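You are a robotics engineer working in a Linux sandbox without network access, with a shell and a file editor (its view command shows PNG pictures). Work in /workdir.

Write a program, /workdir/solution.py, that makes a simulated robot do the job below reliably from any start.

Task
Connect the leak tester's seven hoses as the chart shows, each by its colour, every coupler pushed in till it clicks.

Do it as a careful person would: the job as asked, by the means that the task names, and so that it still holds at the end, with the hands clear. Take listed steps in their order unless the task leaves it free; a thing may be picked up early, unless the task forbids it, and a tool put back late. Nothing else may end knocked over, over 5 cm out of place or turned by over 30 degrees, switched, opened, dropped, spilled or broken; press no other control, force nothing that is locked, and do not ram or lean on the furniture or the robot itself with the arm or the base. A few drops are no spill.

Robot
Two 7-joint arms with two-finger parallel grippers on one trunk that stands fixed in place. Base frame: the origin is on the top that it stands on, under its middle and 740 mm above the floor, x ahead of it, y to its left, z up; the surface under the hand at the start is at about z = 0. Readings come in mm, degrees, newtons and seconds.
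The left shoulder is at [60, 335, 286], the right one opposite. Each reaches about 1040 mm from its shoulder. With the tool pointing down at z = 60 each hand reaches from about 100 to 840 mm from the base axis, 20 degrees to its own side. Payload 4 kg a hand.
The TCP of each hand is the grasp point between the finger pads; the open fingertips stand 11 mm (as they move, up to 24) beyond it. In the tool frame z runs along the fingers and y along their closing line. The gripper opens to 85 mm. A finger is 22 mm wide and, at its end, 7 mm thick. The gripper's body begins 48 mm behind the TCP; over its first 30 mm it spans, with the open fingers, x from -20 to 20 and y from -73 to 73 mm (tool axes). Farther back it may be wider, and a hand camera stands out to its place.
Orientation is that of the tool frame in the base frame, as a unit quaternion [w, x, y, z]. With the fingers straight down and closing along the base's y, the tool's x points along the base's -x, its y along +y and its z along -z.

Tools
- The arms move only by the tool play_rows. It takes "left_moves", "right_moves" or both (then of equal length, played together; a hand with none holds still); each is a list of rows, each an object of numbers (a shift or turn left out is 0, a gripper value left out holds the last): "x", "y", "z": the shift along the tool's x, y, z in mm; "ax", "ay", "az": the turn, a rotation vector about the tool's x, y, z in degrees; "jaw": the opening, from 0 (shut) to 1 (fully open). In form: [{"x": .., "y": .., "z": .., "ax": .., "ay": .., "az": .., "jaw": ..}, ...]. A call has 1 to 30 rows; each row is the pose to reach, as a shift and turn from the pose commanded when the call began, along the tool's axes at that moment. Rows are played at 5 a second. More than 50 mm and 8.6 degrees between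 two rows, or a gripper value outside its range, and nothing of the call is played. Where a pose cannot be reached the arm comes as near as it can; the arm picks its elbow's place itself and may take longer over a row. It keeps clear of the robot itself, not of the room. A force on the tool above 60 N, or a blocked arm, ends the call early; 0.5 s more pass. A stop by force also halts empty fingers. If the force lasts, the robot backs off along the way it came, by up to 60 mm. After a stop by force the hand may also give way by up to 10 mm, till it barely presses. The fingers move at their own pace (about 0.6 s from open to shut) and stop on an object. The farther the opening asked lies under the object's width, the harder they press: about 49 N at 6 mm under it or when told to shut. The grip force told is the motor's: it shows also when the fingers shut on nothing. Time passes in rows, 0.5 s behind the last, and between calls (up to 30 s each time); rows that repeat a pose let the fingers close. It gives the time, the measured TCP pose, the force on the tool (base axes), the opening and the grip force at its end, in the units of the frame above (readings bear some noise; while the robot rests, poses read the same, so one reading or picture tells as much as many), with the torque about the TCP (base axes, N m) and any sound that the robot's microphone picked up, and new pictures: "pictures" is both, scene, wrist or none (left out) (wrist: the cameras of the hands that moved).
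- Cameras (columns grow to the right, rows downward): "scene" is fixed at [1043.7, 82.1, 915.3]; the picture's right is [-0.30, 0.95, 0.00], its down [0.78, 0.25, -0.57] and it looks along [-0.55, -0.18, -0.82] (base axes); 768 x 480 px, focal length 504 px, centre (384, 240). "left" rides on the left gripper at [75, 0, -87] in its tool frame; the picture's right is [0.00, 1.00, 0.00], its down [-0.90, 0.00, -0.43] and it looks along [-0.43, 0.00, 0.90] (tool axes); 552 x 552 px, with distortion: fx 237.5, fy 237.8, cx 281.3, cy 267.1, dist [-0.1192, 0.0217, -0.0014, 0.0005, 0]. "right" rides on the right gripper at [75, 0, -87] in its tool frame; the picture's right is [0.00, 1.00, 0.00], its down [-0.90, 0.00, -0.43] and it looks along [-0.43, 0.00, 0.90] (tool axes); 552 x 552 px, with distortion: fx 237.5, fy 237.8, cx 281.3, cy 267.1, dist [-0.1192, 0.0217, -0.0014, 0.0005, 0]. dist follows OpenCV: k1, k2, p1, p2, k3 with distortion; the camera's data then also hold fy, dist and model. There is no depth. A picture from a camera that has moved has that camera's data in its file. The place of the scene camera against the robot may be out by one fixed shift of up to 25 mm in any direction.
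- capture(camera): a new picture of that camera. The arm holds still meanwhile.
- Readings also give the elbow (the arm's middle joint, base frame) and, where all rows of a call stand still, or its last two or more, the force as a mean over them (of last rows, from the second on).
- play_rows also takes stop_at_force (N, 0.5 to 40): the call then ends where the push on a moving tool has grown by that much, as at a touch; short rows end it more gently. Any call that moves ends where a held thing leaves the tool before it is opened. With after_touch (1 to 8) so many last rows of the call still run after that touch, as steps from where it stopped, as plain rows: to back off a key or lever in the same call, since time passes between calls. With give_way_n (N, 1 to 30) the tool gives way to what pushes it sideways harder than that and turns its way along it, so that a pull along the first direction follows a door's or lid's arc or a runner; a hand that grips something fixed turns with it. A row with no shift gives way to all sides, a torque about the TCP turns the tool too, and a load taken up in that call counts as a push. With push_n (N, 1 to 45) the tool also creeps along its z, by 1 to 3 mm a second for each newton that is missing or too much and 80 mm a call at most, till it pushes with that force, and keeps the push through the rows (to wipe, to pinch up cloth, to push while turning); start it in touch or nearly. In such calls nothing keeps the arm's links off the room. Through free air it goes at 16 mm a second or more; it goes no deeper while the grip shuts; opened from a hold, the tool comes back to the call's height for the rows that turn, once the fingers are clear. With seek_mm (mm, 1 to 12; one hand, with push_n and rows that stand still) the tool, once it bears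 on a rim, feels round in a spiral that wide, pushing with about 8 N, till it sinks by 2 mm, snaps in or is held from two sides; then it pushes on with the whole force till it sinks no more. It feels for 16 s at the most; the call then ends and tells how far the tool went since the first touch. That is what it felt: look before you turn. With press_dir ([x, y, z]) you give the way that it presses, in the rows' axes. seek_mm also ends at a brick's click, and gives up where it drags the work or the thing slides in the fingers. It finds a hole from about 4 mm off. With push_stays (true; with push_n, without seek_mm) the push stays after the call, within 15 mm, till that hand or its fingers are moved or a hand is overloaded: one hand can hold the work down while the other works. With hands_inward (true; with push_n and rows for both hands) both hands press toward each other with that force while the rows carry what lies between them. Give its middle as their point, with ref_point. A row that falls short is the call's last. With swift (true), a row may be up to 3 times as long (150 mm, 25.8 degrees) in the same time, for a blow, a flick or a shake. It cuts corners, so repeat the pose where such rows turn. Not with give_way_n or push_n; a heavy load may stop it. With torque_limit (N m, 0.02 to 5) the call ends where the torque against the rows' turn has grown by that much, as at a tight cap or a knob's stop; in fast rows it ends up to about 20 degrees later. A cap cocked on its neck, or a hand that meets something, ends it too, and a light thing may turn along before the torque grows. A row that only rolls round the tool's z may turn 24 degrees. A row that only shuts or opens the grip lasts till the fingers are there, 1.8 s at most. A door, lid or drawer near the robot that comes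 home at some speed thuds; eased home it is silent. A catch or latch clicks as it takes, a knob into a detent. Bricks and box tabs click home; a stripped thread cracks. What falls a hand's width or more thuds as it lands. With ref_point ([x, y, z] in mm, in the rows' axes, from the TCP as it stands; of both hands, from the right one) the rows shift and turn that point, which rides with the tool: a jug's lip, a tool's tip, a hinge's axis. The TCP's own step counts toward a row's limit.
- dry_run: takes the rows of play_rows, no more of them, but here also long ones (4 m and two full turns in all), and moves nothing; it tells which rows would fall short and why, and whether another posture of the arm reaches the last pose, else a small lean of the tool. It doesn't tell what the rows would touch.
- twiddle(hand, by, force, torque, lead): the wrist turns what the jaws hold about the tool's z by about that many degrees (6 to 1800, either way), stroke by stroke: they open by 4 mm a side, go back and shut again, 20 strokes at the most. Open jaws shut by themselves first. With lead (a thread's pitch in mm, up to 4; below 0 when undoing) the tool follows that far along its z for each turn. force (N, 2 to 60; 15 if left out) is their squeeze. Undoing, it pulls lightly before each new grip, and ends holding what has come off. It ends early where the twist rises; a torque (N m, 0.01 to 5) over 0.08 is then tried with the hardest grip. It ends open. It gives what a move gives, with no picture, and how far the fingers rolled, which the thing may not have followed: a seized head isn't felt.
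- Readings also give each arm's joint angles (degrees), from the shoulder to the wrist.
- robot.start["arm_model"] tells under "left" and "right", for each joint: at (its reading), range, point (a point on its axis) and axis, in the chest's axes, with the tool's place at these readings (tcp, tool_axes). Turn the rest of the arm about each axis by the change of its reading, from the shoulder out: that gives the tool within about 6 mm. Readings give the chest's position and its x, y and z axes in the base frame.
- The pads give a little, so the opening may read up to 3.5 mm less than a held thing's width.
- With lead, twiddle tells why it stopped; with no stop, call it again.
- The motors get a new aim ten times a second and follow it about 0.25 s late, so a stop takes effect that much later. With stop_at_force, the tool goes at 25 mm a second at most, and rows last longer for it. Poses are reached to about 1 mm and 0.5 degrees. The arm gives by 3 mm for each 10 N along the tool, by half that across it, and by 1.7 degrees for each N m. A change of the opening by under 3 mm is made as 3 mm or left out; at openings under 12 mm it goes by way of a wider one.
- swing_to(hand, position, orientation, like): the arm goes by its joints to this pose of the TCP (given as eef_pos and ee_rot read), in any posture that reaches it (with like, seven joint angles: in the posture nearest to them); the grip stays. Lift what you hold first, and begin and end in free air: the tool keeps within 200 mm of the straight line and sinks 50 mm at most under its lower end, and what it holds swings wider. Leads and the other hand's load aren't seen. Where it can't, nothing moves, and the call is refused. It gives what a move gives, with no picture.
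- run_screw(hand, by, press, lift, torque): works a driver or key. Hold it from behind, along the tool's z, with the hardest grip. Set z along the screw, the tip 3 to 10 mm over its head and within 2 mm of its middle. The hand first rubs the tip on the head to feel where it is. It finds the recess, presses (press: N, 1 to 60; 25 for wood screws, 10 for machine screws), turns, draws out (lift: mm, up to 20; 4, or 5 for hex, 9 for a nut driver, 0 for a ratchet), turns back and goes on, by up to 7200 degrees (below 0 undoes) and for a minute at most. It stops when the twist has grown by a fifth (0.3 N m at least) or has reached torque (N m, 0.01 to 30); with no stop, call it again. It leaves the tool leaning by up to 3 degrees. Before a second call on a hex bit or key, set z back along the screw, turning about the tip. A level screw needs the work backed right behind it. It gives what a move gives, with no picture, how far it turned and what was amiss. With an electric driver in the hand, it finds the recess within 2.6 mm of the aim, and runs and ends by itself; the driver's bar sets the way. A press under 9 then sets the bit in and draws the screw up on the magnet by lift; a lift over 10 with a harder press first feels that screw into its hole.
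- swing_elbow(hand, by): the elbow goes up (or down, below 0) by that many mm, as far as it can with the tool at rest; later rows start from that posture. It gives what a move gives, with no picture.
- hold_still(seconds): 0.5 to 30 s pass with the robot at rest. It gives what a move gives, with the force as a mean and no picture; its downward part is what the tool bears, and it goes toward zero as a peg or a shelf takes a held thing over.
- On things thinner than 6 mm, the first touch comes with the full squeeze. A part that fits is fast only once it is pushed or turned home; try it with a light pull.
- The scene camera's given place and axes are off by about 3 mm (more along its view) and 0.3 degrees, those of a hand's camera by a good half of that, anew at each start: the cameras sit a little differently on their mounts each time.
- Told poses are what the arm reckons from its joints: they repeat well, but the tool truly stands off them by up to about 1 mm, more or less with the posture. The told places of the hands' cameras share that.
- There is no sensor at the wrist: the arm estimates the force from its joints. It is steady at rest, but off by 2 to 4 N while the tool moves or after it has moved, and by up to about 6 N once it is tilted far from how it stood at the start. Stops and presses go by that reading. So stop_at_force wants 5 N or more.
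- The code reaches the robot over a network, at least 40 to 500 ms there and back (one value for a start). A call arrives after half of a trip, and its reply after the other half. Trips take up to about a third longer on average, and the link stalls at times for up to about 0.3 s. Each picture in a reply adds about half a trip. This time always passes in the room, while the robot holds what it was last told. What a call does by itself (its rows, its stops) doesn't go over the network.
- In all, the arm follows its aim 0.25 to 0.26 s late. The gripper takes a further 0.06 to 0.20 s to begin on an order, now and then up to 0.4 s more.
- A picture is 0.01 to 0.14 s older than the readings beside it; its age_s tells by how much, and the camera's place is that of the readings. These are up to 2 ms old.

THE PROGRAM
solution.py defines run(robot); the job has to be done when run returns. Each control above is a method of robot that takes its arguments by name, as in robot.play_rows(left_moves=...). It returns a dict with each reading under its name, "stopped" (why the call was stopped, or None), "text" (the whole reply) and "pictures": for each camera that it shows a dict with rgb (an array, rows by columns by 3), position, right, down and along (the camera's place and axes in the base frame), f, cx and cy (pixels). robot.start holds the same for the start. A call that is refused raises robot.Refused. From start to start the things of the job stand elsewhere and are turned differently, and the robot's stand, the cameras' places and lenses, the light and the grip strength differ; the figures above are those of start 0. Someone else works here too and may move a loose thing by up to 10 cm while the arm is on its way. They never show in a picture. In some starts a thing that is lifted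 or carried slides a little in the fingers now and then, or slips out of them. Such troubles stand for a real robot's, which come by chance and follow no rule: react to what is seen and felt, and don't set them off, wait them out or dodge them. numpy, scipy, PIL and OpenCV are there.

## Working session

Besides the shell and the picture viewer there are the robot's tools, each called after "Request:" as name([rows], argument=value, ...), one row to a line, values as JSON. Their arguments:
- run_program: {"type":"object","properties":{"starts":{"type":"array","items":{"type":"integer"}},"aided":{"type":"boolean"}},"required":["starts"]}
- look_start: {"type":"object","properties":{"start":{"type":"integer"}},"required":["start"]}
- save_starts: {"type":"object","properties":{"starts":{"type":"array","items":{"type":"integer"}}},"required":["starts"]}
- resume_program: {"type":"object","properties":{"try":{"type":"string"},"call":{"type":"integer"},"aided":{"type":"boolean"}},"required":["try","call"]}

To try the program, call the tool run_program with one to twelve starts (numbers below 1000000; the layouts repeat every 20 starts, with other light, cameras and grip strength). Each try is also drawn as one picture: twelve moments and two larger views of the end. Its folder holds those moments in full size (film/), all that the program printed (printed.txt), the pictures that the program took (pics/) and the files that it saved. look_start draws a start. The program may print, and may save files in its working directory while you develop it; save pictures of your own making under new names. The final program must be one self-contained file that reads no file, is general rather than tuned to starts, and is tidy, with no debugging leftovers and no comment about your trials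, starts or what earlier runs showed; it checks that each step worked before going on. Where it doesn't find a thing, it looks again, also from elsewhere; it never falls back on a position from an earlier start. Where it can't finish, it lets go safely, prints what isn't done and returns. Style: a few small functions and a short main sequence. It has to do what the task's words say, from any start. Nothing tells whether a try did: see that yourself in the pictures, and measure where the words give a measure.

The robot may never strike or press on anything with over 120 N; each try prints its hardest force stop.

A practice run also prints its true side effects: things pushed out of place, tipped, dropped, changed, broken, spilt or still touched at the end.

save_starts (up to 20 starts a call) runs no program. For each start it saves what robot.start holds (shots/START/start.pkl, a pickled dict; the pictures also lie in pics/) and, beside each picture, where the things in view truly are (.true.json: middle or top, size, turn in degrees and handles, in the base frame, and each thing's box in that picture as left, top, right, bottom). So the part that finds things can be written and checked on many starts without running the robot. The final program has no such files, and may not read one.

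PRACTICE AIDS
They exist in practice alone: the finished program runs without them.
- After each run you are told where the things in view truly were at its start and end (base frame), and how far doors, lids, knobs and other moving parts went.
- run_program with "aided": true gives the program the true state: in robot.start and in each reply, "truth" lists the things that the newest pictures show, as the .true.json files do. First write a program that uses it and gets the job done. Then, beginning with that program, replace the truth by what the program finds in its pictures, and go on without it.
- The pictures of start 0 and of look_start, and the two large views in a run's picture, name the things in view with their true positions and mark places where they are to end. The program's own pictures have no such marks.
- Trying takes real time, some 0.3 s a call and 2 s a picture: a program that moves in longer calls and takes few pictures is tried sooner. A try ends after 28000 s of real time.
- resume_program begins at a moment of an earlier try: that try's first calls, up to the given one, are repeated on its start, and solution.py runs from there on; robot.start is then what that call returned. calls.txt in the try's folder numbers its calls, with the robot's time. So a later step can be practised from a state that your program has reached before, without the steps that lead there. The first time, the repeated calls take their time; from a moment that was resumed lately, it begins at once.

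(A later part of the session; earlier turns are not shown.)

```bash
cd /workdir; cat src/c_arm.py src/x_log.py build.sh lib.py caps.py
```

```text
# ---------------------------------------------------------------- moving

UPPER_ARM, FOREARM, HAND = 420.8, 314.4, 309.5
SWIVELS = np.arange(-60, 61, 7.5)
TORQUES = np.array([39, 39, 39, 39, 9, 9, 9]) * 1000
HAND_BALLS = np.array([(0, 0, -100, 42), (0, 0, -150, 42), (0, 0, -200, 44), (0, 0, -255, 46), (80, 0, -97, 32),
                       (55, 0, -155, 32), (-36, 0, -92, 19), (-36, 0, -110, 19), (0, 48, -58, 22),
                       (0, -48, -58, 22), (0, 30, -25, 18), (0, -30, -25, 18)], float)


class Arm:
    """One arm: its kinematics, the room around it and its moves."""

    def __init__(self, cell, name):
        self.cell, self.name = cell, name
        model = cell.reading["arm_model"][name]
        chest = pose(cell.reading["chest position"], np.array(cell.reading["chest axes"]).T)
        self.zero, self.limits = np.array(model["at"]), np.array(model["range"])
        self.points = apply(chest, np.array(model["point"]))
        self.axes = unit(np.array(model["axis"]) @ chest[:3, :3].T)
        self.tool = chest @ pose(model["tcp"], np.array(model["tool_axes"]).T)
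        self.shoulder = np.r_[self.points[0, :2], self.points[1, 2]]
        self.aim, self.parked, self.squints = self.pose(), False, []

    def read(self, key):
        return np.array(self.cell.reading[f"{self.name}_{key}"], float)

    def pose(self):
        return pose(self.read("eef_pos"), Rotation.from_quat(np.roll(self.read("ee_rot"), -1)).as_matrix())

    def forward(self, joints):
        """Joint points, joint axes and tool pose for each row of joint angles."""
        moved, points, axes = np.eye(4)[None].repeat(len(joints), 0), [], []
        for point, axis, angle in zip(self.points, self.axes, (joints - self.zero).T):
            points.append(moved[:, :3, :3] @ point + moved[:, :3, 3])
            axes.append(moved[:, :3, :3] @ axis)
            moved = moved @ pose(point) @ turn(axis, angle) @ pose(-point)
        return np.stack(points, 1), np.stack(axes, 1), moved @ self.tool

    def inverse(self, tools, swivels):
        """Joint angles for tool poses with the elbow swung so far from upright, and whether they reach them."""
        line = tools[:, :3, 3] - HAND * tools[:, :3, 2] - self.shoulder
        span = norm(line, axis=1, keepdims=True)
        length, line, swivels = span.clip(200, 730), line / span, np.radians(swivels)[:, None]
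        along, up = (UPPER_ARM ** 2 - FOREARM ** 2 + length ** 2) / (2 * length), unit(Z - line[:, 2:] * line)
        side = np.cos(swivels) * up + np.sin(swivels) * np.cross(line, up)
        elbow = along * line + np.sqrt(UPPER_ARM ** 2 - along ** 2) * side
        frame, joints, sense = np.eye(4), [], -np.sign(self.axes[0, 2])
        for link in (elbow, length * line - elbow, tools[:, :3, 2]):
            x, y, z = (link[:, None] @ frame[..., :3, :3])[:, 0].T
            spin, bend = np.degrees([np.arctan2(y, x), np.arctan2(np.hypot(x, y), z)])
            frame = frame @ turn(Z, spin) @ turn(Y, bend)
            joints += [sense * spin, bend]
        x, y, _ = (tools[:, None, :3, 0] @ frame[:, :3, :3])[:, 0].T
        joints = np.c_[-joints[0], np.stack(joints[1:], 1), sense * np.degrees(np.arctan2(-y, -x))]
        for _ in range(2):
            points, axes, got = self.forward(joints)
            slope = np.concatenate([np.cross(axes, got[:, None, :3, 3] - points) / HAND, axes], 2)
            error = np.c_[(tools - got)[:, :3, 3] / HAND, np.cross(got[:, :3, :3], tools[:, :3, :3], axis=1).sum(2) / 2]
            step = np.linalg.solve(slope.swapaxes(1, 2) @ slope + 1e-3 * np.eye(6), error[..., None])
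            joints = joints + np.degrees(slope @ step)[..., 0]
        within = ((joints > self.limits[:, 0] + 2) & (joints < self.limits[:, 1] - 2)).all(1)
        return joints, within & (span == length)[:, 0]

    def balls(self, joints):
        """Balls that enclose the arm and its hand, for each row of joint angles, and the tool poses."""
        points, axes, tools = self.forward(joints)
        links = [(points[:, k] + t * (points[:, k + 2] - points[:, k]), radius)
                 for k, radius in ((1, 54), (3, 50)) for t in np.linspace(.25, 1, 6)]
        hinges = [(points[:, k] + side * axes[:, k], 52) for k in (3, 5) for side in (-22, 22)]
        centres, radii = zip(*links, *hinges)
        centres = np.concatenate([np.stack(centres, 1), apply(tools, HAND_BALLS[:, :3])], 1)
        return centres, np.r_[radii, HAND_BALLS[:, 3]], tools

    def room(self, joints, floor=None):
        """The least gap to the tester, the table and the robot; with a floor, also the fingertips' gap to it."""
        centres, radii, tools = self.balls(joints)
        local = apply(inv(self.cell.bench), centres)
        boxes = [*FIXTURES, *(PORTS[port] + [(0, -4, -4), (42, 4, 4)] for port in self.cell.plugged)]
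        gaps = [norm(np.maximum(0, np.maximum(low - local, local - high)), axis=-1) for low, high in boxes]
        gaps += [local[..., 2], norm(centres[..., :2], axis=-1) - 45]
        for arm in self.cell.arms:
            column = np.c_[np.tile(arm.shoulder[:2], (centres[..., 0].size, 1)), centres[..., 2].clip(0, 290).ravel()]
            gap = norm(centres - column.reshape(centres.shape), axis=-1) - 65
            gap[:, :6] += 500 * (arm is self)
            gaps.append(gap)
        gap = (np.min(gaps, 0) - radii).min(1)
        if floor is not None:
            tips = apply(inv(self.cell.bench) @ tools, np.array([[0, 0, 15.]]))
            near = [norm(np.maximum(0, np.maximum(low - tips, tips - high)), axis=-1) - 25 for low, high in FIXTURES]
            gap = np.minimum(gap, np.min(near + [tips[..., 2] - floor], 0)[:, 0])
            others, sizes, _ = self.other.balls(self.other.read("joint angles")[None])
            apart = norm(centres[:, :, None] - others[0, ::2], axis=-1) - radii[:, None] - sizes[::2]
            gap = np.minimum(gap, apart.min((1, 2)) - 40)
        return gap

    @property
    def other(self):
        return next(arm for arm in self.cell.arms if arm is not self)

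    def strength(self, joints):
        """How hard the joints let the fingers push toward the tester."""
        points, axes, tools = self.forward(joints)
        levers = np.cross(axes, apply(tools, 17 * Z[None]) - points) @ self.cell.bench[:3, 0]
        return (TORQUES / np.abs(levers).clip(1)).min(1)

    def posture(self, tools, push=False):
        """For each sequence of tool poses: the cost of the best posture that serves it, and its first joint angles."""
        shape = (len(tools), len(SWIVELS), tools.shape[1])
        swivels = np.broadcast_to(SWIVELS[:, None], shape).ravel()
        joints, reached = self.inverse(np.broadcast_to(tools[:, None], shape + (4, 4)).reshape(-1, 4, 4), swivels)
        gap = np.full(len(joints), -1.)
        gap[reached] = self.room(joints[reached])
        cost = np.where(gap > 0, 6 * np.exp(-gap / 8), np.inf) + (swivels / 45) ** 2
        cost += np.exp((12 - joints[:, [3, 5]]).clip(max=30) / 6).sum(1) + (np.abs(joints[:, [4, 6]]) / 140).sum(1) ** 2
        cost = cost.reshape(shape).max(2)
        if push:
            cost += ((50 - self.strength(joints[shape[2] - 1::shape[2]])).clip(0) / 4).reshape(cost.shape) ** 2
        return cost.min(1), joints.reshape(shape + (7,))[np.arange(len(tools)), cost.argmin(1), 0]

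    def route(self, goal, floor):
        """Joint-space corners of a clear way from the present posture to the goal."""
        start, random = self.read("joint angles"), self.cell.random
        needed = min(12, self.room(np.array([start, goal]), floor).min() - 3)
        if self.room(np.linspace(start, goal, 40), floor).min() > needed:
            return np.array([start, goal])
        best, spread = np.linspace(start, goal, 4), np.array([0, 1, 1, 0])[:, None] * (10 + np.abs(goal - start) / 6)
        for attempt in range(20):
            ways = (best + spread * random.normal(size=(80, 4, 7)) * random.uniform(0, 1.5, (80, 1, 1)))
            ways = np.r_[best[None], ways.clip(*self.limits.T)]
            steps = np.linspace(ways[:, :-1], ways[:, 1:], 14, axis=2)
            lack = (needed - self.room(steps.reshape(-1, 7), floor)).clip(0).reshape(len(ways), -1)
            pick = (10 * lack.sum(1) + norm(np.diff(ways, axis=1), axis=2).sum(1)).argmin()
            best = ways[pick]
            if attempt >= 3 and not lack[pick].any():
                return best
        raise Setback(f"no clear way for the {self.name} arm")

    def swing(self, tool, like=None):
        """One swing to a tool pose, in the posture nearest to these joint angles or to the present ones."""
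        orientation = np.roll(Rotation.from_matrix(tool[:3, :3]).as_quat(), 1)
        like = self.read("joint angles") if like is None else like
        stopped = self.cell.call("swing_to", hand=self.name, position=tool[:3, 3].tolist(),
                                 orientation=orientation.tolist(), like=like.tolist())["stopped"]
        self.aim = self.pose() if stopped else tool
        if stopped:
            raise Setback(f"the {self.name} arm was stopped: {stopped}")

    def travel(self, goal, floor=70, tool=None):
        """Goes by a clear way to these joint angles, or to a tool pose close to them."""
        corners = self.route(goal, floor)
        stops = np.array([stop for a, b in zip(corners, corners[1:])
                          for stop in np.linspace(a, b, 2 + int(np.abs(b - a)[:6].max() / 60))[1:]])
        tools = self.forward(stops)[2]
        tools[-1] = tools[-1] if tool is None else tool
        for aim, stop in zip(tools, stops):
            self.swing(aim, stop)

    def go(self, *tools, push=False):
        """Goes to the first tool pose, in a posture that also serves the others."""
        cost, joints = self.posture(np.array([tools]), push)
        if np.isinf(cost[0]):
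            raise Setback(f"out of the {self.name} arm's reach")
        self.other.park()
        self.parked = False
        self.travel(joints[0], tool=tools[0])

    def park(self):
        """Folds the arm up over its own shoulder."""
        if not self.parked:
            self.travel(np.array([-20, -5, 0, 72, 0, 100, self.read("joint angles")[6]]))
            self.parked = True

    def play(self, rows, **options):
        stopped = self.cell.call("play_rows", **{f"{self.name}_moves": rows}, **options)["stopped"]
        if stopped or "push_n" in options:
            self.aim = self.pose()
        return not stopped

    def slide(self, tool, step=25, opening=None, **options):
        """Moves in a straight line; tells whether it got there without a stop."""
        change, self.aim = inv(self.aim) @ tool, tool
        change = np.r_[change[:3, 3], Rotation.from_matrix(change[:3, :3]).as_rotvec(degrees=True)]
        count = min(30, 1 + int(max(norm(change[:3]) / step, norm(change[3:]) / 6)))
        rows = [dict(zip(("x", "y", "z", "ax", "ay", "az"), row)) for row in np.linspace(0, change, count + 1)[1:].tolist()]
        if opening is not None:
            rows[0]["jaw"] = opening / 85
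        return self.play(rows, **options)

    def jaws(self, opening):
        self.play([{"jaw": opening / 85}])

    def look(self):
        """A picture, its camera set straight by what it has shown of the fingers so far."""
        view = HandView(self.cell.call("capture", camera=self.name)["pictures"][self.name], self.cell.bench)
        view.pose = view.pose @ shift(X, np.median(self.squints or [0]))
        return view


class Cell:
    """The robot, its latest reading and where the bench stands."""

    def __init__(self, robot):
        self.robot, self.reading, self.bench = robot, robot.start, np.eye(4)
        self.plugged, self.clicks, self.pops, self.random = set(), 0, 0, np.random.default_rng(0)
        self.arms = [Arm(self, name) for name in ("left", "right")]

    def call(self, control, **arguments):
        try:
            reply = getattr(self.robot, control)(**arguments)
        except self.robot.Refused as refusal:
            raise Setback(str(refusal)) from None
        self.reading = {**self.reading, **reply}
        heard = " ".join(line for line in reply["text"].splitlines() if line.startswith("heard"))
        self.clicks, self.pops = self.clicks + ("snap" in heard), self.pops + ("pop" in heard)
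        return self.reading

import pickle,time,os
np.set_printoptions(precision=1,suppress=True,linewidth=200)
NOTES=open('notes.txt','w')
_print=print
def print(*a,file=None,**k):
    k['flush']=True
    if file is None and isinstance(a[0],(Setback,str)) and not str(a[0]).startswith(('[','  truth')): _print(*a,**k)
    _print(*a,file=file or NOTES,**k)
def note(*a): _print(*[str(x).replace('array','') for x in a],file=NOTES,flush=True)
def yaw_of(f): return np.degrees(np.arctan2(f[1,0],f[0,0]))
def tool_angles(h): return Rotation.from_matrix((h@turn(X,180))[:3,:3]).as_euler('ZXY',degrees=True).round()
def force_in(arm): return arm.read('contact_force')@arm.cell.bench[:3,:3]
ATTEMPTS=20
def state(arm,frame,hold):
    e=inv(frame)@arm.pose()@inv(hold)
    return 'depth %.1f'%(NOSE-e[0,3]),e[1:3,3],Rotation.from_matrix(e[:3,:3]).as_rotvec(degrees=True).round().astype(int)+0,'F',force_in(arm).round().astype(int),*[l[:60] for l in arm.cell.reading['text'].split('\n') if l.startswith(('heard','stopped'))]
def note_found(cell,colour,found):
    B=inv(cell.bench)
    note('  found',*[f"{(B@f)[:3,3].round().astype(int)} yaw {yaw_of(B@f):.0f} tilt {np.degrees(np.arcsin(f[2,0])):.0f};" for f in found],
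     'TRUE',*[f"{(B@pose(t['centre']))[:3,3].round().astype(int)} yaw {yaw_of(B@turn(Z,t['yaw']-90)):.0f} tilt {90-t.get('tilt',0)};" for t in cell.reading.get('truth') or [] if t['name']==colour+' coupler'])
def note_truth(arm,colour,f):
    T=[t for t in arm.cell.reading.get('truth') or [] if t['name']==colour+' coupler']
    if T:
        t=min(T,key=lambda t:norm(t['centre']-f[:3,3]));g=pose(t['centre'])@turn(Z,t['yaw']-90)@shift(X,11);e=inv(g)@f
        print('  truth err',e[:3,3],round(yaw_of(e)),'tilt',t.get('tilt'),'z',t['centre'][2])
_call=Cell.call
LOG=[];CALLS=open('log.txt','w') if __name__!='solution' or 1 else None
def _logged(self,c,**k):
    try: r=_call(self,c,**k)
    except Setback as e:
        print(len(LOG),'REFUSED',c,e,file=CALLS,flush=True);raise
    LOG.append((c,k,{a:b for a,b in r.items() if a not in('pictures','arm_model')},self.bench))
    n=k.get('hand') or k.get('camera') or [a for a in k if a.endswith('moves')][0][:-6]
    if n=='scene': return r
    extra=[l for l in r['text'].split('\n') if not l.startswith(('left_','right_','time','chest','right j','left j','stops so far'))]
    print(len(LOG),c[:5],n[0],r['time'],apply(inv(self.bench),np.array([r[n+'_eef_pos']]))[0],np.round(r[n+'_joint angles']).astype(int),np.array(r[n+'_contact_force'])@self.bench[:3,:3],r[n+'_opening'],(r['stopped'] or '')[:70],[e for e in extra if not e.startswith('stopped')] if c!='capture' else '',file=CALLS,flush=True)
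    if c=='capture':
        pickle.dump(dict(pic=r['pictures'][n],bench=self.bench,truth=r.get('truth'),tool=[a for a in self.arms if a.name==n][0].pose()),open('cap%03d.pkl'%len(LOG),'wb'))
        print('[%d]'%len(LOG),end=' ')
    return r
Cell.call=_logged
#!/bin/bash
cd /workdir; cat src/a_base.py src/b_see.py src/c_arm.py src/d_job.py > solution.py; for x in "$@"; do cat src/$x.py >> solution.py; done; python -m py_compile solution.py && wc -l solution.py
import pickle,time,types,glob,sys
exec(''.join(open(f'/workdir/src/{n}.py').read() for n in ('a_base','b_see','c_arm','d_job')))
np.set_printoptions(precision=1,suppress=True,linewidth=170)
from dev import load,save,pic
def true_frames(truth):
    out=[]
    for t in truth or []:
        if 'coupler' in t['name']:
            f=pose(t['centre'])@turn(Z,t['yaw']-90)@shift(X,11)
            out.append((t['name'].split()[0],f,t.get('tilt')))
    return out
def yaw(f): return np.degrees(np.arctan2(f[1,0],f[0,0]))
QUIET=[False]
def note(*a):
    if not QUIET[0]: print(*[str(x).replace('array','') for x in a])
yaw_of=yaw
def cap(run,k): return pickle.load(open('/workdir/runs/%s/cap%03d.pkl'%(run,k),'rb'))
def hv(run,k):
    S=cap(run,k);return HandView(S['pic'],S['bench'])
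# usage: caps.py run cols scale crop|- idx...
import sys,pickle,cv2,numpy as np
run,cols,scale,crop=sys.argv[1],int(sys.argv[2]),float(sys.argv[3]),sys.argv[4]
ims=[]
for k in sys.argv[5:]:
    r=run
    if ':' in k: r,k=k.split(':')
    im=pickle.load(open('/workdir/runs/%s/cap%03d.pkl'%(r,int(k)),'rb'))['pic']['rgb'][...,::-1]
    if crop=='h': im=im[270:430,236:326]
    elif crop!='-': a=list(map(int,crop.split(',')));im=im[a[1]:a[3],a[0]:a[2]]
    im=cv2.resize(im,None,fx=scale,fy=scale,interpolation=cv2.INTER_AREA if scale<1 else cv2.INTER_CUBIC)
    cv2.putText(im,k,(3,14),0,.5,(255,0,255),1);ims.append(im)
while len(ims)%cols: ims.append(ims[0]*0)
cv2.imwrite('/workdir/v/a.png',np.vstack([np.hstack(ims[i:i+cols]) for i in range(0,len(ims),cols)]))
```

```bash
cd /workdir; cat src/d_job.py
```

```text
# ---------------------------------------------------------------- planning

DIRECT = grid([0], (-4, 0, 4), (0, 5, 10, 15, 25, 35), [0])       # grips: twist, roll, pitch, place along the coupler
SHIFTING = grid((-30, 0, 30, 150, 180, 210), (-6, 0, 6), range(-50, 51, 10), (0, 30, 45))
IN_PORT = grid([0], range(-40, 41, 10), (0, 5, 10, 20, 30, 40), [0])


def grip_tools(frame, grips):
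    """The tool poses for these grips on a coupler, the fingertips past its axis but clear of the table."""
    twist, roll, pitch, along = grips.T
    along = along - np.cos(np.radians(twist)) * np.sign(pitch) * (np.abs(pitch) - 10).clip(0) / 4
    tools = frame @ shift(X, along) @ leaning(twist, roll, pitch) @ shift(Z, 9 - FINGERTIP)
    lowest = apply(tools, grid((-11, 11), (-21, 21), [FINGERTIP]))[..., 2].min(1)
    return tools @ shift(Z, (1.2 - lowest).clip(0) / tools[:, 2, 2].clip(max=-.3))


def with_hover(tools):
    return np.stack([tools @ shift(Z, -HOVER), tools], -3)


def crowding(views, tools, opening):
    """From 0 to 1, how surely something lies where the fingertips would come down and shut."""
    x, side, part, up = grid(range(-12, 13, 2), (-1, 1), np.linspace(0, 1, 6), (2, 8)).T
    y = side * (11.5 + part * (np.reshape(opening, (-1, 1)) / 2 - 4))
    points = apply(tools, np.stack(np.broadcast_arrays(x, y, FINGERTIP - up), -1))
    return 1 - np.exp(-15 * occupied(views, points).mean(1))


def plan_plug(arm, port, holds):
    """For each way of holding: the cost of plugging into the port, and the best roll about the port's axis."""
    rolls = np.arange(-40, 41, 10.)
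    ends = arm.cell.bench @ pose(PORTS[port] + [(NOSE + STANDOFF, 0, 35), (NOSE - NIPPLE, 0, 0)])
    tools = ends @ (turn(X, rolls)[:, None] @ holds[:, None, None])
    cost = arm.posture(tools.reshape(-1, 2, 4, 4), push=True)[0].reshape(len(holds), -1) + (rolls / 20) ** 2
    return cost.min(1), rolls[cost.argmin(1)]


def plan_grip(cell, views, frame, port, grips, daring):
    """The best of these grips: its cost, arm, tool pose and the grip itself. Daring varies the choice."""
    tools, (twist, roll, pitch, along) = grip_tools(frame, grips), grips.T
    nudged = (tools[:, None] @ shift(X, np.array([-3., 0, 3]))).reshape(-1, 4, 4)
    cost = 16 * crowding(views, nudged, OPENING - 6).reshape(-1, 3).min(1) + daring * cell.random.random(len(grips))
    cost += 4 * np.sin(np.radians(twist)) ** 2 + (np.abs(twist) > 90) + np.abs(pitch - 10) / 12 + along / 15
    cost += (roll / (20 if grips is IN_PORT else 5)) ** 2
    costs = np.array([cost + arm.posture(with_hover(tools), grips is IN_PORT)[0] + 2 * arm.parked for arm in cell.arms])
    if grips is DIRECT:
        costs += [plan_plug(arm, port, inv(frame) @ tools)[0] for arm in cell.arms]
    arm, best = np.unravel_index(costs.argmin(), costs.shape)
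    note("plan", len(grips), cell.arms[arm].name, costs.min(1), grips[best], "crowd", crowding(views, tools[best][None], OPENING - 6).round(2).tolist())
    return costs.min(), cell.arms[arm], tools[best], grips[best]


def plan_way_down(arm, views, tool):
    """How far to the side the shut fingers come down, so as to pass the hoses that hang over a coupler."""
    asides = np.array([-14., 14, -27, 27, -40, 40])
    tools = tool @ shift(Y, asides)
    column = apply(tools, grid(range(-12, 13, 4), range(-10, 11, 2), range(-48, 1, 4)))
    cost = 100 * occupied(views, column).mean(1) + np.abs(asides) / 20
    cost += arm.posture(with_hover(tools @ shift(Z, -POISE)))[0].clip(max=20) / 4
    note("way down", cost)
    return asides[cost.argmin()]


def plan_lay_down(arm, views, hold, place, port):
    """The tool pose that lays the held coupler on a free spot from which it can be taken and plugged in."""
    cell, middle = arm.cell, PORTS[hose_ports(port), 1].mean()
    x, y, yaw = grid(range(70, 140, 20), middle + np.arange(-120, 121, 15), (-25, 0, 25)).T
    frames = cell.bench @ pose(np.c_[x, y, 0 * x + AXIS_HEIGHT]) @ turn(Z, yaw)
    around = apply(frames, grid(range(-36, 30, 4), range(-24, 25, 4), (-4, 2, 22, 38)))
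    cost = 60 * occupied(views, around).mean(1) + 2 * views[0].sample(1 - views[0].seen, around).mean(1)
    cost += np.abs(y - (place[1] + PORTS[port, 1]) / 2) / 60 + np.abs(yaw) / 60 + np.abs(x - 90) / 60
    cost += arm.posture(with_hover(frames @ hold))[0]
    usual = inv(frames[0]) @ grip_tools(frames[0], grid([0], [0], (0, 10), [0]))
    cost += np.min([each.posture(with_hover(frames @ grip))[0] for each in cell.arms for grip in usual], 0)
    note("lay down", x[cost.argmin()], y[cost.argmin()], yaw[cost.argmin()], cost.min().round(1))
    tool = frames[cost.argmin()] @ hold
    return shift(Z, max(0, 2 - apply(tool, grid((-11, 11), (-21, 21), [FINGERTIP]))[:, 2].min())) @ tool


# ---------------------------------------------------------------- looking for the work

def hose_ports(port):
    return sorted(each for each in CHART if CHART[each] == CHART[port])


def survey(cell, x, y):
    """Two pictures of the table round this spot, by the arm that gets there most easily."""
    twist, roll, pitch = grid((-30, 0, 30), range(-45, 46, 15), (-30, -15, 0, 15)).T
    spots = cell.bench @ pose([(x, y + 45, 0), (x, y - 45, 0)])
    tools = spots @ (leaning(twist, roll, pitch) @ shift(Z, -190))[:, None]
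    costs = np.array([arm.posture(tools)[0] + (twist / 30) ** 2 + (roll / 15) ** 2 + (pitch / 20) ** 2
                      + 4 * arm.parked for arm in cell.arms])
    arm, best = np.unravel_index(costs.argmin(), costs.shape)
    arm, (first, second) = cell.arms[arm], tools[best]
    arm.go(first, second)
    view = arm.look()
    arm.swing(second)
    return [view, arm.look()]


def sits_in(cell, frame, port):
    """Whether a coupler at this frame is in the port, home or not."""
    local = inv(cell.bench @ pose(PORTS[port])) @ frame
    return local[0, 3] < NOSE + 6 and norm(local[1:3, 3]) < 12 and local[0, 0] > .9


def find_end(cell, port):
    """The pictures and the frame of the coupler that is to go into this port."""
    low, high = hose_ports(port)
    other, middle = low + high - port, PORTS[[low, high], 1].mean()
    for x, y in ((55, middle - 10), (130, middle - 10), (70, middle - 170), (70, middle + 150)):
        views = survey(cell, x, np.clip(y, 0, 730))
        found = find_couplers(views, cell.bench, CHART[port])
        note_found(cell, CHART[port], found)
        ends = [frame for frame in found if not sits_in(cell, frame, other)]
        seated = [frame for frame in ends if sits_in(cell, frame, port)]
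        if len(ends) == 2 and not seated:
            side = np.cross(ends[0][:3, 0] + ends[1][:3, 0], (ends[0] - ends[1])[:3, 3])[2]
            return views, ends[int((side > 0) != (port == high))]
        if ends:
            return views, (seated or ends)[0]
    raise Setback(f"no loose {CHART[port]} coupler in sight")


# ---------------------------------------------------------------- handling

def holding(arm):
    return arm.read("finger_force") > 15 and arm.read("opening") > 3


def take(arm, views, colour, frame, tool):
    """Grips the coupler; gives the tool's pose in its frame, and whether that grip is fit for plugging."""
    aside = plan_way_down(arm, views, tool)
    arm.go(*with_hover(tool))
    arm.jaws(0)
    view = arm.look()
    tries = frame @ pose(grid(range(-10, 11, 2), range(-10, 11, 2), [0]))
    found, score = climb(partial(match, [view], colour), tries[match([view], colour, tries).argmax()], (1, 1, 0, 0, 0, 4))
    note("hover", (inv(frame) @ found)[:2, 3], round(yaw_of(inv(frame) @ found)), round(score, 2))
    note_truth(arm, colour, found)
    if score < .25:
        raise Setback(f"the {colour} coupler is no longer where it was")
    along, across, narrower = grid((-3, 0, 3), (-2, 0, 2), (0, 4, 8)).T
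    tools = found @ shift(X, along) @ shift(Y, across) @ inv(frame) @ tool
    cost = 4 * crowding([view], tools, OPENING - narrower) + (along / 6) ** 2 + (np.abs(across) + narrower / 2) ** 2 / 25
    tool, opening = tools[cost.argmin()], OPENING - narrower[cost.argmin()]
    note("grip", along[cost.argmin()], across[cost.argmin()], opening, cost.min().round(2), "aside", aside)
    arm.swing(tool @ pose((0, aside, -62)))
    arm.slide(tool @ pose((0, aside, -POISE)), 5, stop_at_force=12)
    short = (inv(arm.pose()) @ tool)[2, 3]
    if short < POISE + 3:
        arm.slide(tool @ shift(Z, -POISE), 8, opening)
        arm.slide(tool, 5, stop_at_force=12)
        short = (inv(arm.pose()) @ tool)[2, 3]
    if short > 6.5:
        raise Setback(f"something is in the way at the {colour} coupler")
    arm.jaws(0)
    note("shut", round(short, 1), arm.read("opening"))
    if not holding(arm) or arm.read("opening") > 18:
        raise Setback(f"the fingers did not shut on the {colour} coupler alone")
    across = arm.pose()[:3, 1]
    axis = unit(found[:3, 0] - (found[:3, 0] @ across) * across)
    origin = found[:3, 3] - ((found - arm.pose())[:3, 3] @ across) * across
    side = unit(np.cross(Z, axis))
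    return inv(pose(origin, np.c_[axis, side, np.cross(axis, side)])) @ arm.pose(), short < 2.5 and arm.read("opening") > 13.5


def line_up(arm, port, hold):
    """Brings the held coupler in front of its port; gives the port's frame as seen past the coupler."""
    frame = arm.cell.bench @ pose(PORTS[port])
    arm.go(frame @ pose((NOSE + STANDOFF, 0, 35)) @ hold, frame @ shift(X, NOSE - NIPPLE) @ hold, push=True)
    for height in (0, 15):
        arm.swing(frame @ pose((NOSE + STANDOFF, 0, height)) @ hold)
        if not holding(arm):
            raise Setback("the coupler has slipped out of the fingers")
        view = arm.look()
        held = pose((arm.pose() @ inv(hold))[:3, 3], frame[:3, :3]) @ turn(X, np.degrees(np.arctan2(-hold[2, 1], -hold[1, 1])))
        squint = off_centre(view, held)
        arm.squints.append(np.median(arm.squints or [0]) + squint)
        view.pose = view.pose @ shift(X, squint)
        found, score = find_port(view, frame)
        note("port", (inv(frame) @ found)[:2, 3], round(score, 2), "squint", arm.squints[-1], "strength", arm.strength(arm.read("joint angles")[None]))
        if score > .35:
            return found
    return frame


def depth_in(arm, frame, hold):
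    return NOSE - (inv(frame) @ arm.pose() @ inv(hold))[0, 3]


def feel_for_hole(arm, frame, hold):
    """Touches the port's rim, then tries spots round its middle till the nipple goes deeper than that."""
    depths, start = [], -9
    for y, z in ((0, 6.5), (0, -1), (0, -4), (0, 2), (2.7, -1), (-2.7, -1), (0, -7), (0, 5)):
        arm.swing(frame @ pose((NOSE - start, y, z)) @ hold)
        arm.play([{}] * (5 if depths else 8), push_n=10, press_dir=(-hold[0, :3]).tolist())
        depths.append(depth_in(arm, frame, hold))
        note("touch", y, z, *state(arm, frame, hold))
        start = min(depths) - 4
        if depths[-1] > min(depths) + 2:
            return
    arm.swing(frame @ shift(X, NOSE + STANDOFF) @ hold)
    raise Setback("the coupler does not find the hole")


def press(arm, frame, hold, clicks):
    """Pushes harder step by step till it clicks, giving way sideways and keeping the yielding wrist straight."""
    def straight(step):
        return pose((arm.pose() @ inv(hold))[:3, 3], frame[:3, :3]) @ pose(step) @ hold

    aimed = depth_in(arm, frame, hold) + 5
    for _ in range(12):
        force = arm.read("contact_force") @ frame[:3, :3]
        if arm.cell.clicks > clicks or force[0] > 48 or aimed > depth_in(arm, frame, hold) + 30:
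            break
        advance = min(4, (54 - force[0]) / 3)
        aimed += advance
        if not arm.slide(arm.aim @ inv(arm.pose()) @ straight(np.r_[-advance, force[1:] / 5])):
            break
        note("press", *state(arm, frame, hold))
    arm.swing(straight((0, 0, 0)))
    note("relaxed", *state(arm, frame, hold))
    return arm.cell.clicks > clicks


def lay_down(arm, tool):
    arm.slide(shift(Z, max(0, 105 - arm.pose()[2, 3])) @ arm.aim)
    arm.go(shift(Z, 80) @ tool, tool)
    arm.slide(shift(Z, 25) @ tool)
    arm.slide(tool, 5, stop_at_force=20)


def let_go(arm):
    """Opens the fingers, draws the hand back, and opens them fully so that nothing stays caught."""
    if holding(arm):
        arm.jaws(OPENING)
    arm.slide(arm.aim @ shift(Z, -max(0, min(80, 130 - arm.pose()[2, 3]))))
    arm.jaws(60)


def connect(cell, port, daring):
    """One try at a port: plugs its coupler in, or lays it where it can be taken better."""
    views, frame = find_end(cell, port)
    port_frame, seated, clicks = cell.bench @ pose(PORTS[port]), sits_in(cell, frame, port), cell.clicks
    if seated:
        frame = pose(np.r_[frame[:2, 3], port_frame[2, 3]], port_frame[:3, :3])
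    cost, arm, tool, grip = plan_grip(cell, views, frame, port, IN_PORT if seated else DIRECT, daring)
    direct = True
    if cost > 16 and not seated:
        shifting = plan_grip(cell, views, frame, port, SHIFTING, daring)
        if shifting[0] + 14 < cost:
            (cost, arm, tool, grip), direct = shifting, False
    if np.isinf(cost):
        raise Setback(f"a {CHART[port]} coupler lies out of reach")
    try:
        hold, firm = take(arm, views, CHART[port], frame, tool)
        if not seated:
            try:
                arm.slide(shift(Z, max(25, 88 - frame[2, 3])) @ arm.aim)
                if not (direct and firm):
                    raise Setback(f"the {CHART[port]} coupler needs another grip")
                rolled = turn(X, plan_plug(arm, port, hold[None])[1][0]) @ hold
                port_frame = line_up(arm, port, rolled)
                feel_for_hole(arm, port_frame, rolled)
                hold = rolled
            except Setback:
                if holding(arm):
                    lay_down(arm, plan_lay_down(arm, views, hold, apply(inv(cell.bench), frame[None, :3, 3])[0], port))
                raise
        if not press(arm, port_frame, hold, clicks):
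            raise Setback(f"the {CHART[port]} coupler has not clicked yet")
        cell.plugged.add(port)
    finally:
        let_go(arm)


def run(robot):
    cell = Cell(robot)
    views = {name: View(picture) for name, picture in robot.start["pictures"].items()}
    cell.bench = find_bench(views.values())[0]
    cell.bench = find_bench([views["left"], views["right"]], cell.bench)[0]
    tries = dict.fromkeys(CHART, 0)
    for _ in range(ATTEMPTS):
        vacant = [port for port in CHART if port not in cell.plugged]
        if not vacant:
            break
        port = min(vacant, key=lambda port: tries[port] // 4)
        note("==", port, CHART[port], tries[port], cell.reading["time"])
        try:
            connect(cell, port, 2 * tries[port])
        except Setback as setback:
            print(setback)
        tries[port] += 1
    for arm in cell.arms:
        arm.park()
    print("not connected:", [port for port in CHART if port not in cell.plugged], "tries", sum(tries.values()), "pops", cell.pops)
```

```bash
cd /workdir; grep -v -E "^(press|touch|    fit|way down|relaxed)" runs/012_start1/notes.txt | sed -E 's/    fit [a-z]+ [-0-9. ]+$//' | cut -c1-260
```

```text
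== 13 red 0 0.0
[3] [5] 
  found [ 66 643   8] yaw -17 tilt 0; [ 77 691   8] yaw -17 tilt 0; TRUE
plan 18 left [10.3  inf] [0. 4. 0. 0.] crowd [0.0]
[8] hover [0.  0.3] 1 0.79
grip 0.0 0.0 30.0 0.0 aside -14.0
shut -0.5 15.2
[17] port [ 0.1 -6.3] 1.14 squint 1.0 strength [38.]
== 11 red 0 46.8
[31] [33] 
  found [ 44 637   8] yaw 3 tilt 0; [ 25 706  47] yaw 2 tilt -10; TRUE
plan 18 left [10.8  inf] [0. 0. 5. 0.] crowd [0.0]
[36] hover [0.2 0. ] 0 0.77
grip 0.0 0.0 30.0 0.0 aside 27.0
shut -0.2 15.2
[47] port [ 0. -5.] 1.07 squint 0.5 strength [36.5]
== 9 yellow 0 90.3
[64] [66] 
  found [137 586   8] yaw 76 tilt 0; [159 580   8] yaw 57 tilt 0; TRUE
plan 18 left [inf inf] [ 0. -4.  0.  0.] crowd [0.949999988079071]
plan 594 right [7.3 7.1] [  0.   0. -10.  30.] crowd [0.12999999523162842]
[73] hover [-13.8 -13.1] -14 0.0
the yellow coupler is no longer where it was
== 9 yellow 1 119.1
[77] [79] 
  found [138 585   8] yaw 76 tilt 0; [160 579   8] yaw 56 tilt 0; TRUE
plan 18 left [inf inf] [ 0. -4.  0.  0.] crowd [0.949999988079071]
plan 594 right [8.6 5.3] [  0.   0. -10.  30.] crowd [0.019999999552965164]
[82] hover [-13.8 -13.1] -14 0.0
the yellow coupler is no longer where it was
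== 9 yellow 2 136.4
[86] [88] 
  found [138 585   8] yaw 76 tilt 0; [160 580   8] yaw 56 tilt 0; TRUE
plan 18 left [inf inf] [ 0. -4.  0.  0.] crowd [0.949999988079071]
plan 594 right [7.9 4.4] [  0.   0. -10.  30.] crowd [0.009999999776482582]
[91] hover [-13.8 -13.1] -14 0.0
the yellow coupler is no longer where it was
== 9 yellow 3 153.5
[95] [97] 
  found [138 585   8] yaw 75 tilt 0; [160 579   8] yaw 55 tilt 0; TRUE
plan 18 left [inf inf] [ 0. -4.  0.  0.] crowd [0.9399999976158142]
plan 594 right [8.6 6.2] [  0.   0. -30.  30.] crowd [0.029999999329447746]
[100] hover [-13.8 -13.1] -14 0.0
the yellow coupler is no longer where it was
== 12 yellow 0 169.7
[104] [106] 
  found [138 585   8] yaw 76 tilt 0; [160 579   8] yaw 56 tilt 0; TRUE
plan 18 left [30. inf] [ 0. -4.  0.  0.] crowd [0.9800000190734863]
plan 594 right [9.6 7.6] [-30.   0. -20.  45.] crowd [0.05999999865889549]
[109] hover [-13.8 -13.1] -14 0.0
the yellow coupler is no longer where it was
== 12 yellow 1 185.4
[113] [115] 
  found [138 585   8] yaw 76 tilt 0; [160 579   8] yaw 56 tilt 0; TRUE
plan 18 left [30.2  inf] [ 0. -4.  0.  0.] crowd [0.9900000095367432]
plan 594 right [10.5  8.6] [-30.   0. -20.  45.] crowd [0.07999999821186066]
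[118] hover [-13.8 -13.1] -14 0.0
the yellow coupler is no longer where it was
== 12 yellow 2 200.8
[122] [124] 
  found [137 585   8] yaw 75 tilt 0; [160 579   8] yaw 55 tilt 0; TRUE
plan 18 left [31.7  inf] [ 0. -4.  0.  0.] crowd [0.9900000095367432]
plan 594 right [11.1  8.9] [150.   0.  20.  45.] crowd [0.07999999821186066]
[127] hover [-0.2 -3.3] -1 0.66
grip 0.0 2.0 30.0 2.15 aside 14.0
shut -0.3 4.4
lay down 110.0 546.0 25.0 8.9
the yellow coupler needs another grip
== 12 yellow 3 244.4
[142] [144] 
  found [196 534   8] yaw 102 tilt 0; [116 538   8] yaw 43 tilt 0; TRUE
plan 18 left [16.3 17. ] [0. 4. 0. 0.] crowd [0.25999999046325684]
plan 594 right [3.9 1.4] [0. 0. 0. 0.] crowd [0.27000001072883606]
[147] hover [ 0.5 -0.5] -1 0.48
grip 3.0 2.0 30.0 1.25 aside -14.0
shut -0.6 15.2
lay down 90.0 561.0 0.0 2.8
the yellow coupler needs another grip
== 7 orange 0 286.3
[162] [164] 
  found [130 508   8] yaw -7 tilt 0; [123 459   8] yaw -9 tilt 0; TRUE [110 462   8] yaw -7 tilt -1; [119 510   9] yaw -6 tilt -1;
plan 18 right [13.7  2.1] [ 0.  0. 10.  0.] crowd [0.0]
[167] hover [1.  0.5] 0 0.78
  truth err [ 2.5 -0.2  0. ] -2 tilt 91 z 8.0
grip 0.0 0.0 30.0 0.0 aside -14.0
shut -0.9 15.6
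[176] port [ 3.8 -6.2] 1.13 squint 0.0 strength [49.1]
== 10 orange 0 327.5
[194] [196] 
  found [113 506   8] yaw -58 tilt 0; [ 21 372  39] yaw -6 tilt -10; TRUE [ 13 376  50] yaw 0 tilt -1; [106 517   8] yaw -59 tilt 0;
plan 18 right [11.4  3.4] [ 0.  0. 10.  0.] crowd [0.0]
[199] hover [1.  1.7] -1 0.79
  truth err [2.8 2.1 0. ] 0 tilt 90 z 8.0
grip 0.0 0.0 30.0 0.0 aside -27.0
shut -0.6 15.2
[208] port [ 2.1 -6.5] 1.16 squint 0.0 strength [49.8]
== 6 green 0 374.5
[225] [227] 
  found [ 60 311   8] yaw -27 tilt 0; [ 83 358   8] yaw -27 tilt 0; TRUE [ 49 317   8] yaw -26 tilt -1; [ 72 363   8] yaw -26 tilt -1;
plan 18 right [13.2  2.4] [ 0.  0. 15.  0.] crowd [0.0]
[230] hover [1.2 0.5] 1 0.7
  truth err [2.6 0.7 0. ] 0 tilt 91 z 8.0
grip 0.0 0.0 30.0 0.0 aside -27.0
shut 0.3 15.6
[239] port [ 3.4 -6. ] 0.96 squint 0.0 strength [47.3]
== 8 green 0 414.1
[254] [256] 
  found [ 25 324  45] yaw 2 tilt -2; [ 45 392   8] yaw -14 tilt 0; TRUE [ 14 324  50] yaw 0 tilt -1; [ 32 394   8] yaw -14 tilt 0;
plan 18 right [16.5  6. ] [ 0.  0. 35.  0.] crowd [0.019999999552965164]
[259] hover [12.3 -1.5] 1 0.29
  truth err [14.6 -0.8  0. ] 1 tilt 90 z 8.0
grip 0.0 0.0 30.0 3.91 aside -14.0
shut 4.4 0.0
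the fingers did not shut on the green coupler alone
== 8 green 1 436.2
[268] [270] 
  found [ 39 395   8] yaw -16 tilt 0; [ 26 324  47] yaw -0 tilt -6; TRUE [ 13 324  50] yaw 0 tilt -1; [ 26 397   8] yaw -15 tilt 0;
plan 18 right [inf  9.] [ 0.  4. 35.  0.] crowd [0.15000000596046448]
[273] hover [1.  0.8] 4 0.51
  truth err [2.8 1.5 0. ] 3 tilt 90 z 8.0
grip 0.0 0.0 30.0 3.97 aside -27.0
something is in the way at the green coupler
== 8 green 2 458.4
[281] [283] 
  found [ 25 324  46] yaw -0 tilt -2; [ 37 394   8] yaw -17 tilt 0; TRUE [ 13 324  50] yaw 0 tilt -1; [ 25 397   8] yaw -15 tilt 0;
plan 18 right [26.9  9.3] [ 0.  0. 35.  0.] crowd [0.10999999940395355]
[286] hover [2.5 0.8] 2 0.53
  truth err [3.8 0.6 0. ] 0 tilt 90 z 8.0
grip 0.0 0.0 30.0 3.99 aside -14.0
something is in the way at the green coupler
== 8 green 3 480.3
[294] [296] 
  found [ 25 324  46] yaw -0 tilt -4; [ 37 394   8] yaw -17 tilt 0; TRUE [ 13 324  50] yaw 0 tilt -1; [ 24 398   8] yaw -16 tilt 0;
plan 18 right [24.6  9.2] [ 0.  4. 35.  0.] crowd [0.1899999976158142]
[299] hover [1.8 0.5] 2 0.55
  truth err [3.8 0.3 0. ] 1 tilt 90 z 8.0
grip 0.0 0.0 30.0 3.99 aside -27.0
shut 6.3 0.0
the fingers did not shut on the green coupler alone
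== 5 black 0 503.9
[308] [310] 
  found [ 90 212   8] yaw 2 tilt 0; [ 93 161   8] yaw 2 tilt 0; TRUE [ 80 160   8] yaw 2 tilt -1; [ 77 212   8] yaw 3 tilt -1;
plan 18 right [13.4  1.7] [ 0.  0. 10.  0.] crowd [0.0]
[313] hover [ 1.5 -0.5] 0 0.72
  truth err [ 3.6 -0.9  0. ] -1 tilt 91 z 8.0
grip 0.0 0.0 30.0 0.0 aside 14.0
shut 0.3 15.6
[322] port [ 3.6 -5.6] 1.03 squint 0.25 strength [50.]
== 4 black 0 546.6
[340] [342] 
  found [ 26 272  46] yaw -0 tilt -12; [ 89 155   8] yaw 32 tilt 0; TRUE [ 78 148   8] yaw 31 tilt 0; [ 14 272  50] yaw 0 tilt 0;
plan 18 right [12.8  1.5] [ 0.  0. 10.  0.] crowd [0.0]
[345] hover [ 0.  -1.3] 0 0.75
  truth err [ 2.5 -0.6  0. ] 1 tilt 90 z 8.0
grip 0.0 0.0 30.0 0.0 aside 14.0
shut 0.2 15.2
[354] port [ 3.5 -5.9] 1.05 squint 0.0 strength [45.5]
== 3 white 0 589.0
[370] [372] 
  found [173 135   8] yaw 24 tilt 0; [155 256   8] yaw -12 tilt 0; TRUE [163 131   8] yaw 24 tilt -2; [142 260   8] yaw -14 tilt -1;
plan 18 right [27.2 16.3] [ 0.  0. 15.  0.] crowd [0.949999988079071]
plan 594 right [5.9 2.4] [ 0.  0. 10. 30.] crowd [0.12999999523162842]
[375] hover [0.8 1.3] 0 0.67
  truth err [2.6 0.7 0. ] 2 tilt 91 z 8.0
grip 0.0 0.0 30.0 3.62 aside -14.0
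shut 2.6 15.6
lay down 90.0 188.0 0.0 0.9
the white coupler needs another grip
not connected: [9, 12, 8, 3, 1, 0, 2] tries 20 pops 0
```

```bash
cd /workdir; ls runs/012_start1 | grep -v cap; ls runs/012_start1/film; for s in 0 1 3 4 10 11; do tail -1 runs/012_start$s/log.txt | cut -c1-60; done
```

```text
calls.txt
film
film.png
log.txt
notes.txt
pics
printed.txt
solution.py
00_0s.png
01_28s.png
02_60s.png
03_82s.png
04_109s.png
05_140s.png
06_185s.png
07_255s.png
08_315s.png
09_393s.png
10_519s.png
11_625s.png
395 swing r 538.7 [274.1   7.3 526.6] [-14  -5   5  72   0 1
389 swing r 625.0 [271.4  -3.5 526.8] [-21  -5  -1  72   0 1
475 swing l 636.1 [271.5 707.6 526.4] [-15  -5   5  72   0 1
387 swing r 643.9 [271.9  -0.2 525.8] [-20  -5   0  72   0 1
293 swing r 449.5 [275.1   3.8 526.6] [-19  -5   1  72   0 1
466 swing r 768.4 [-131.4   14.8  526.3] [-21  -5   0  72   
```

View /workdir/runs/012_start1/film.png

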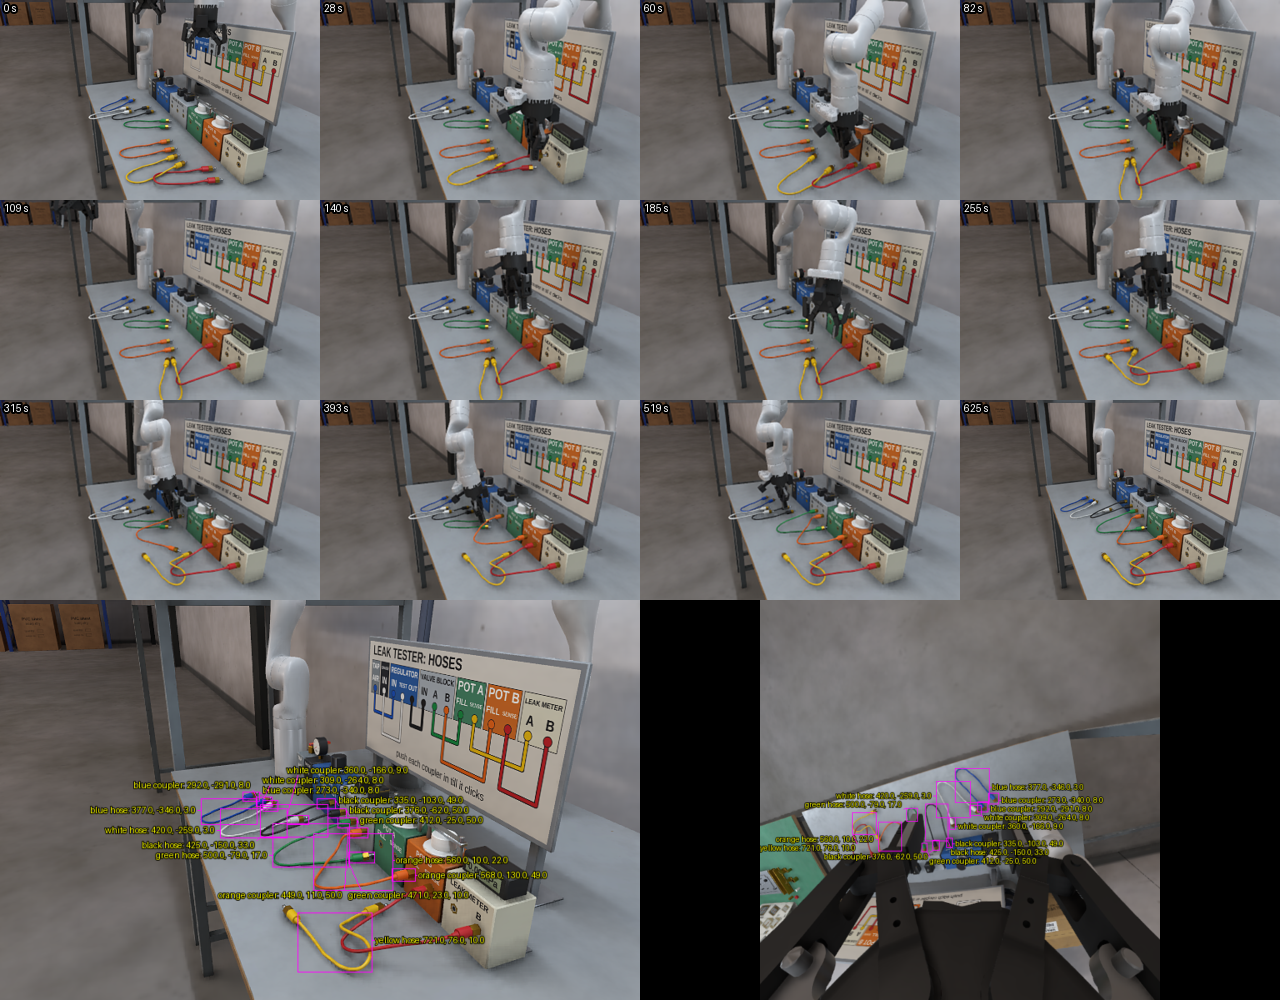

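```bash
cd /workdir; python caps.py 012_start1 3 1 - 64 66 73 254 256 259
```

```text
(no output)
```

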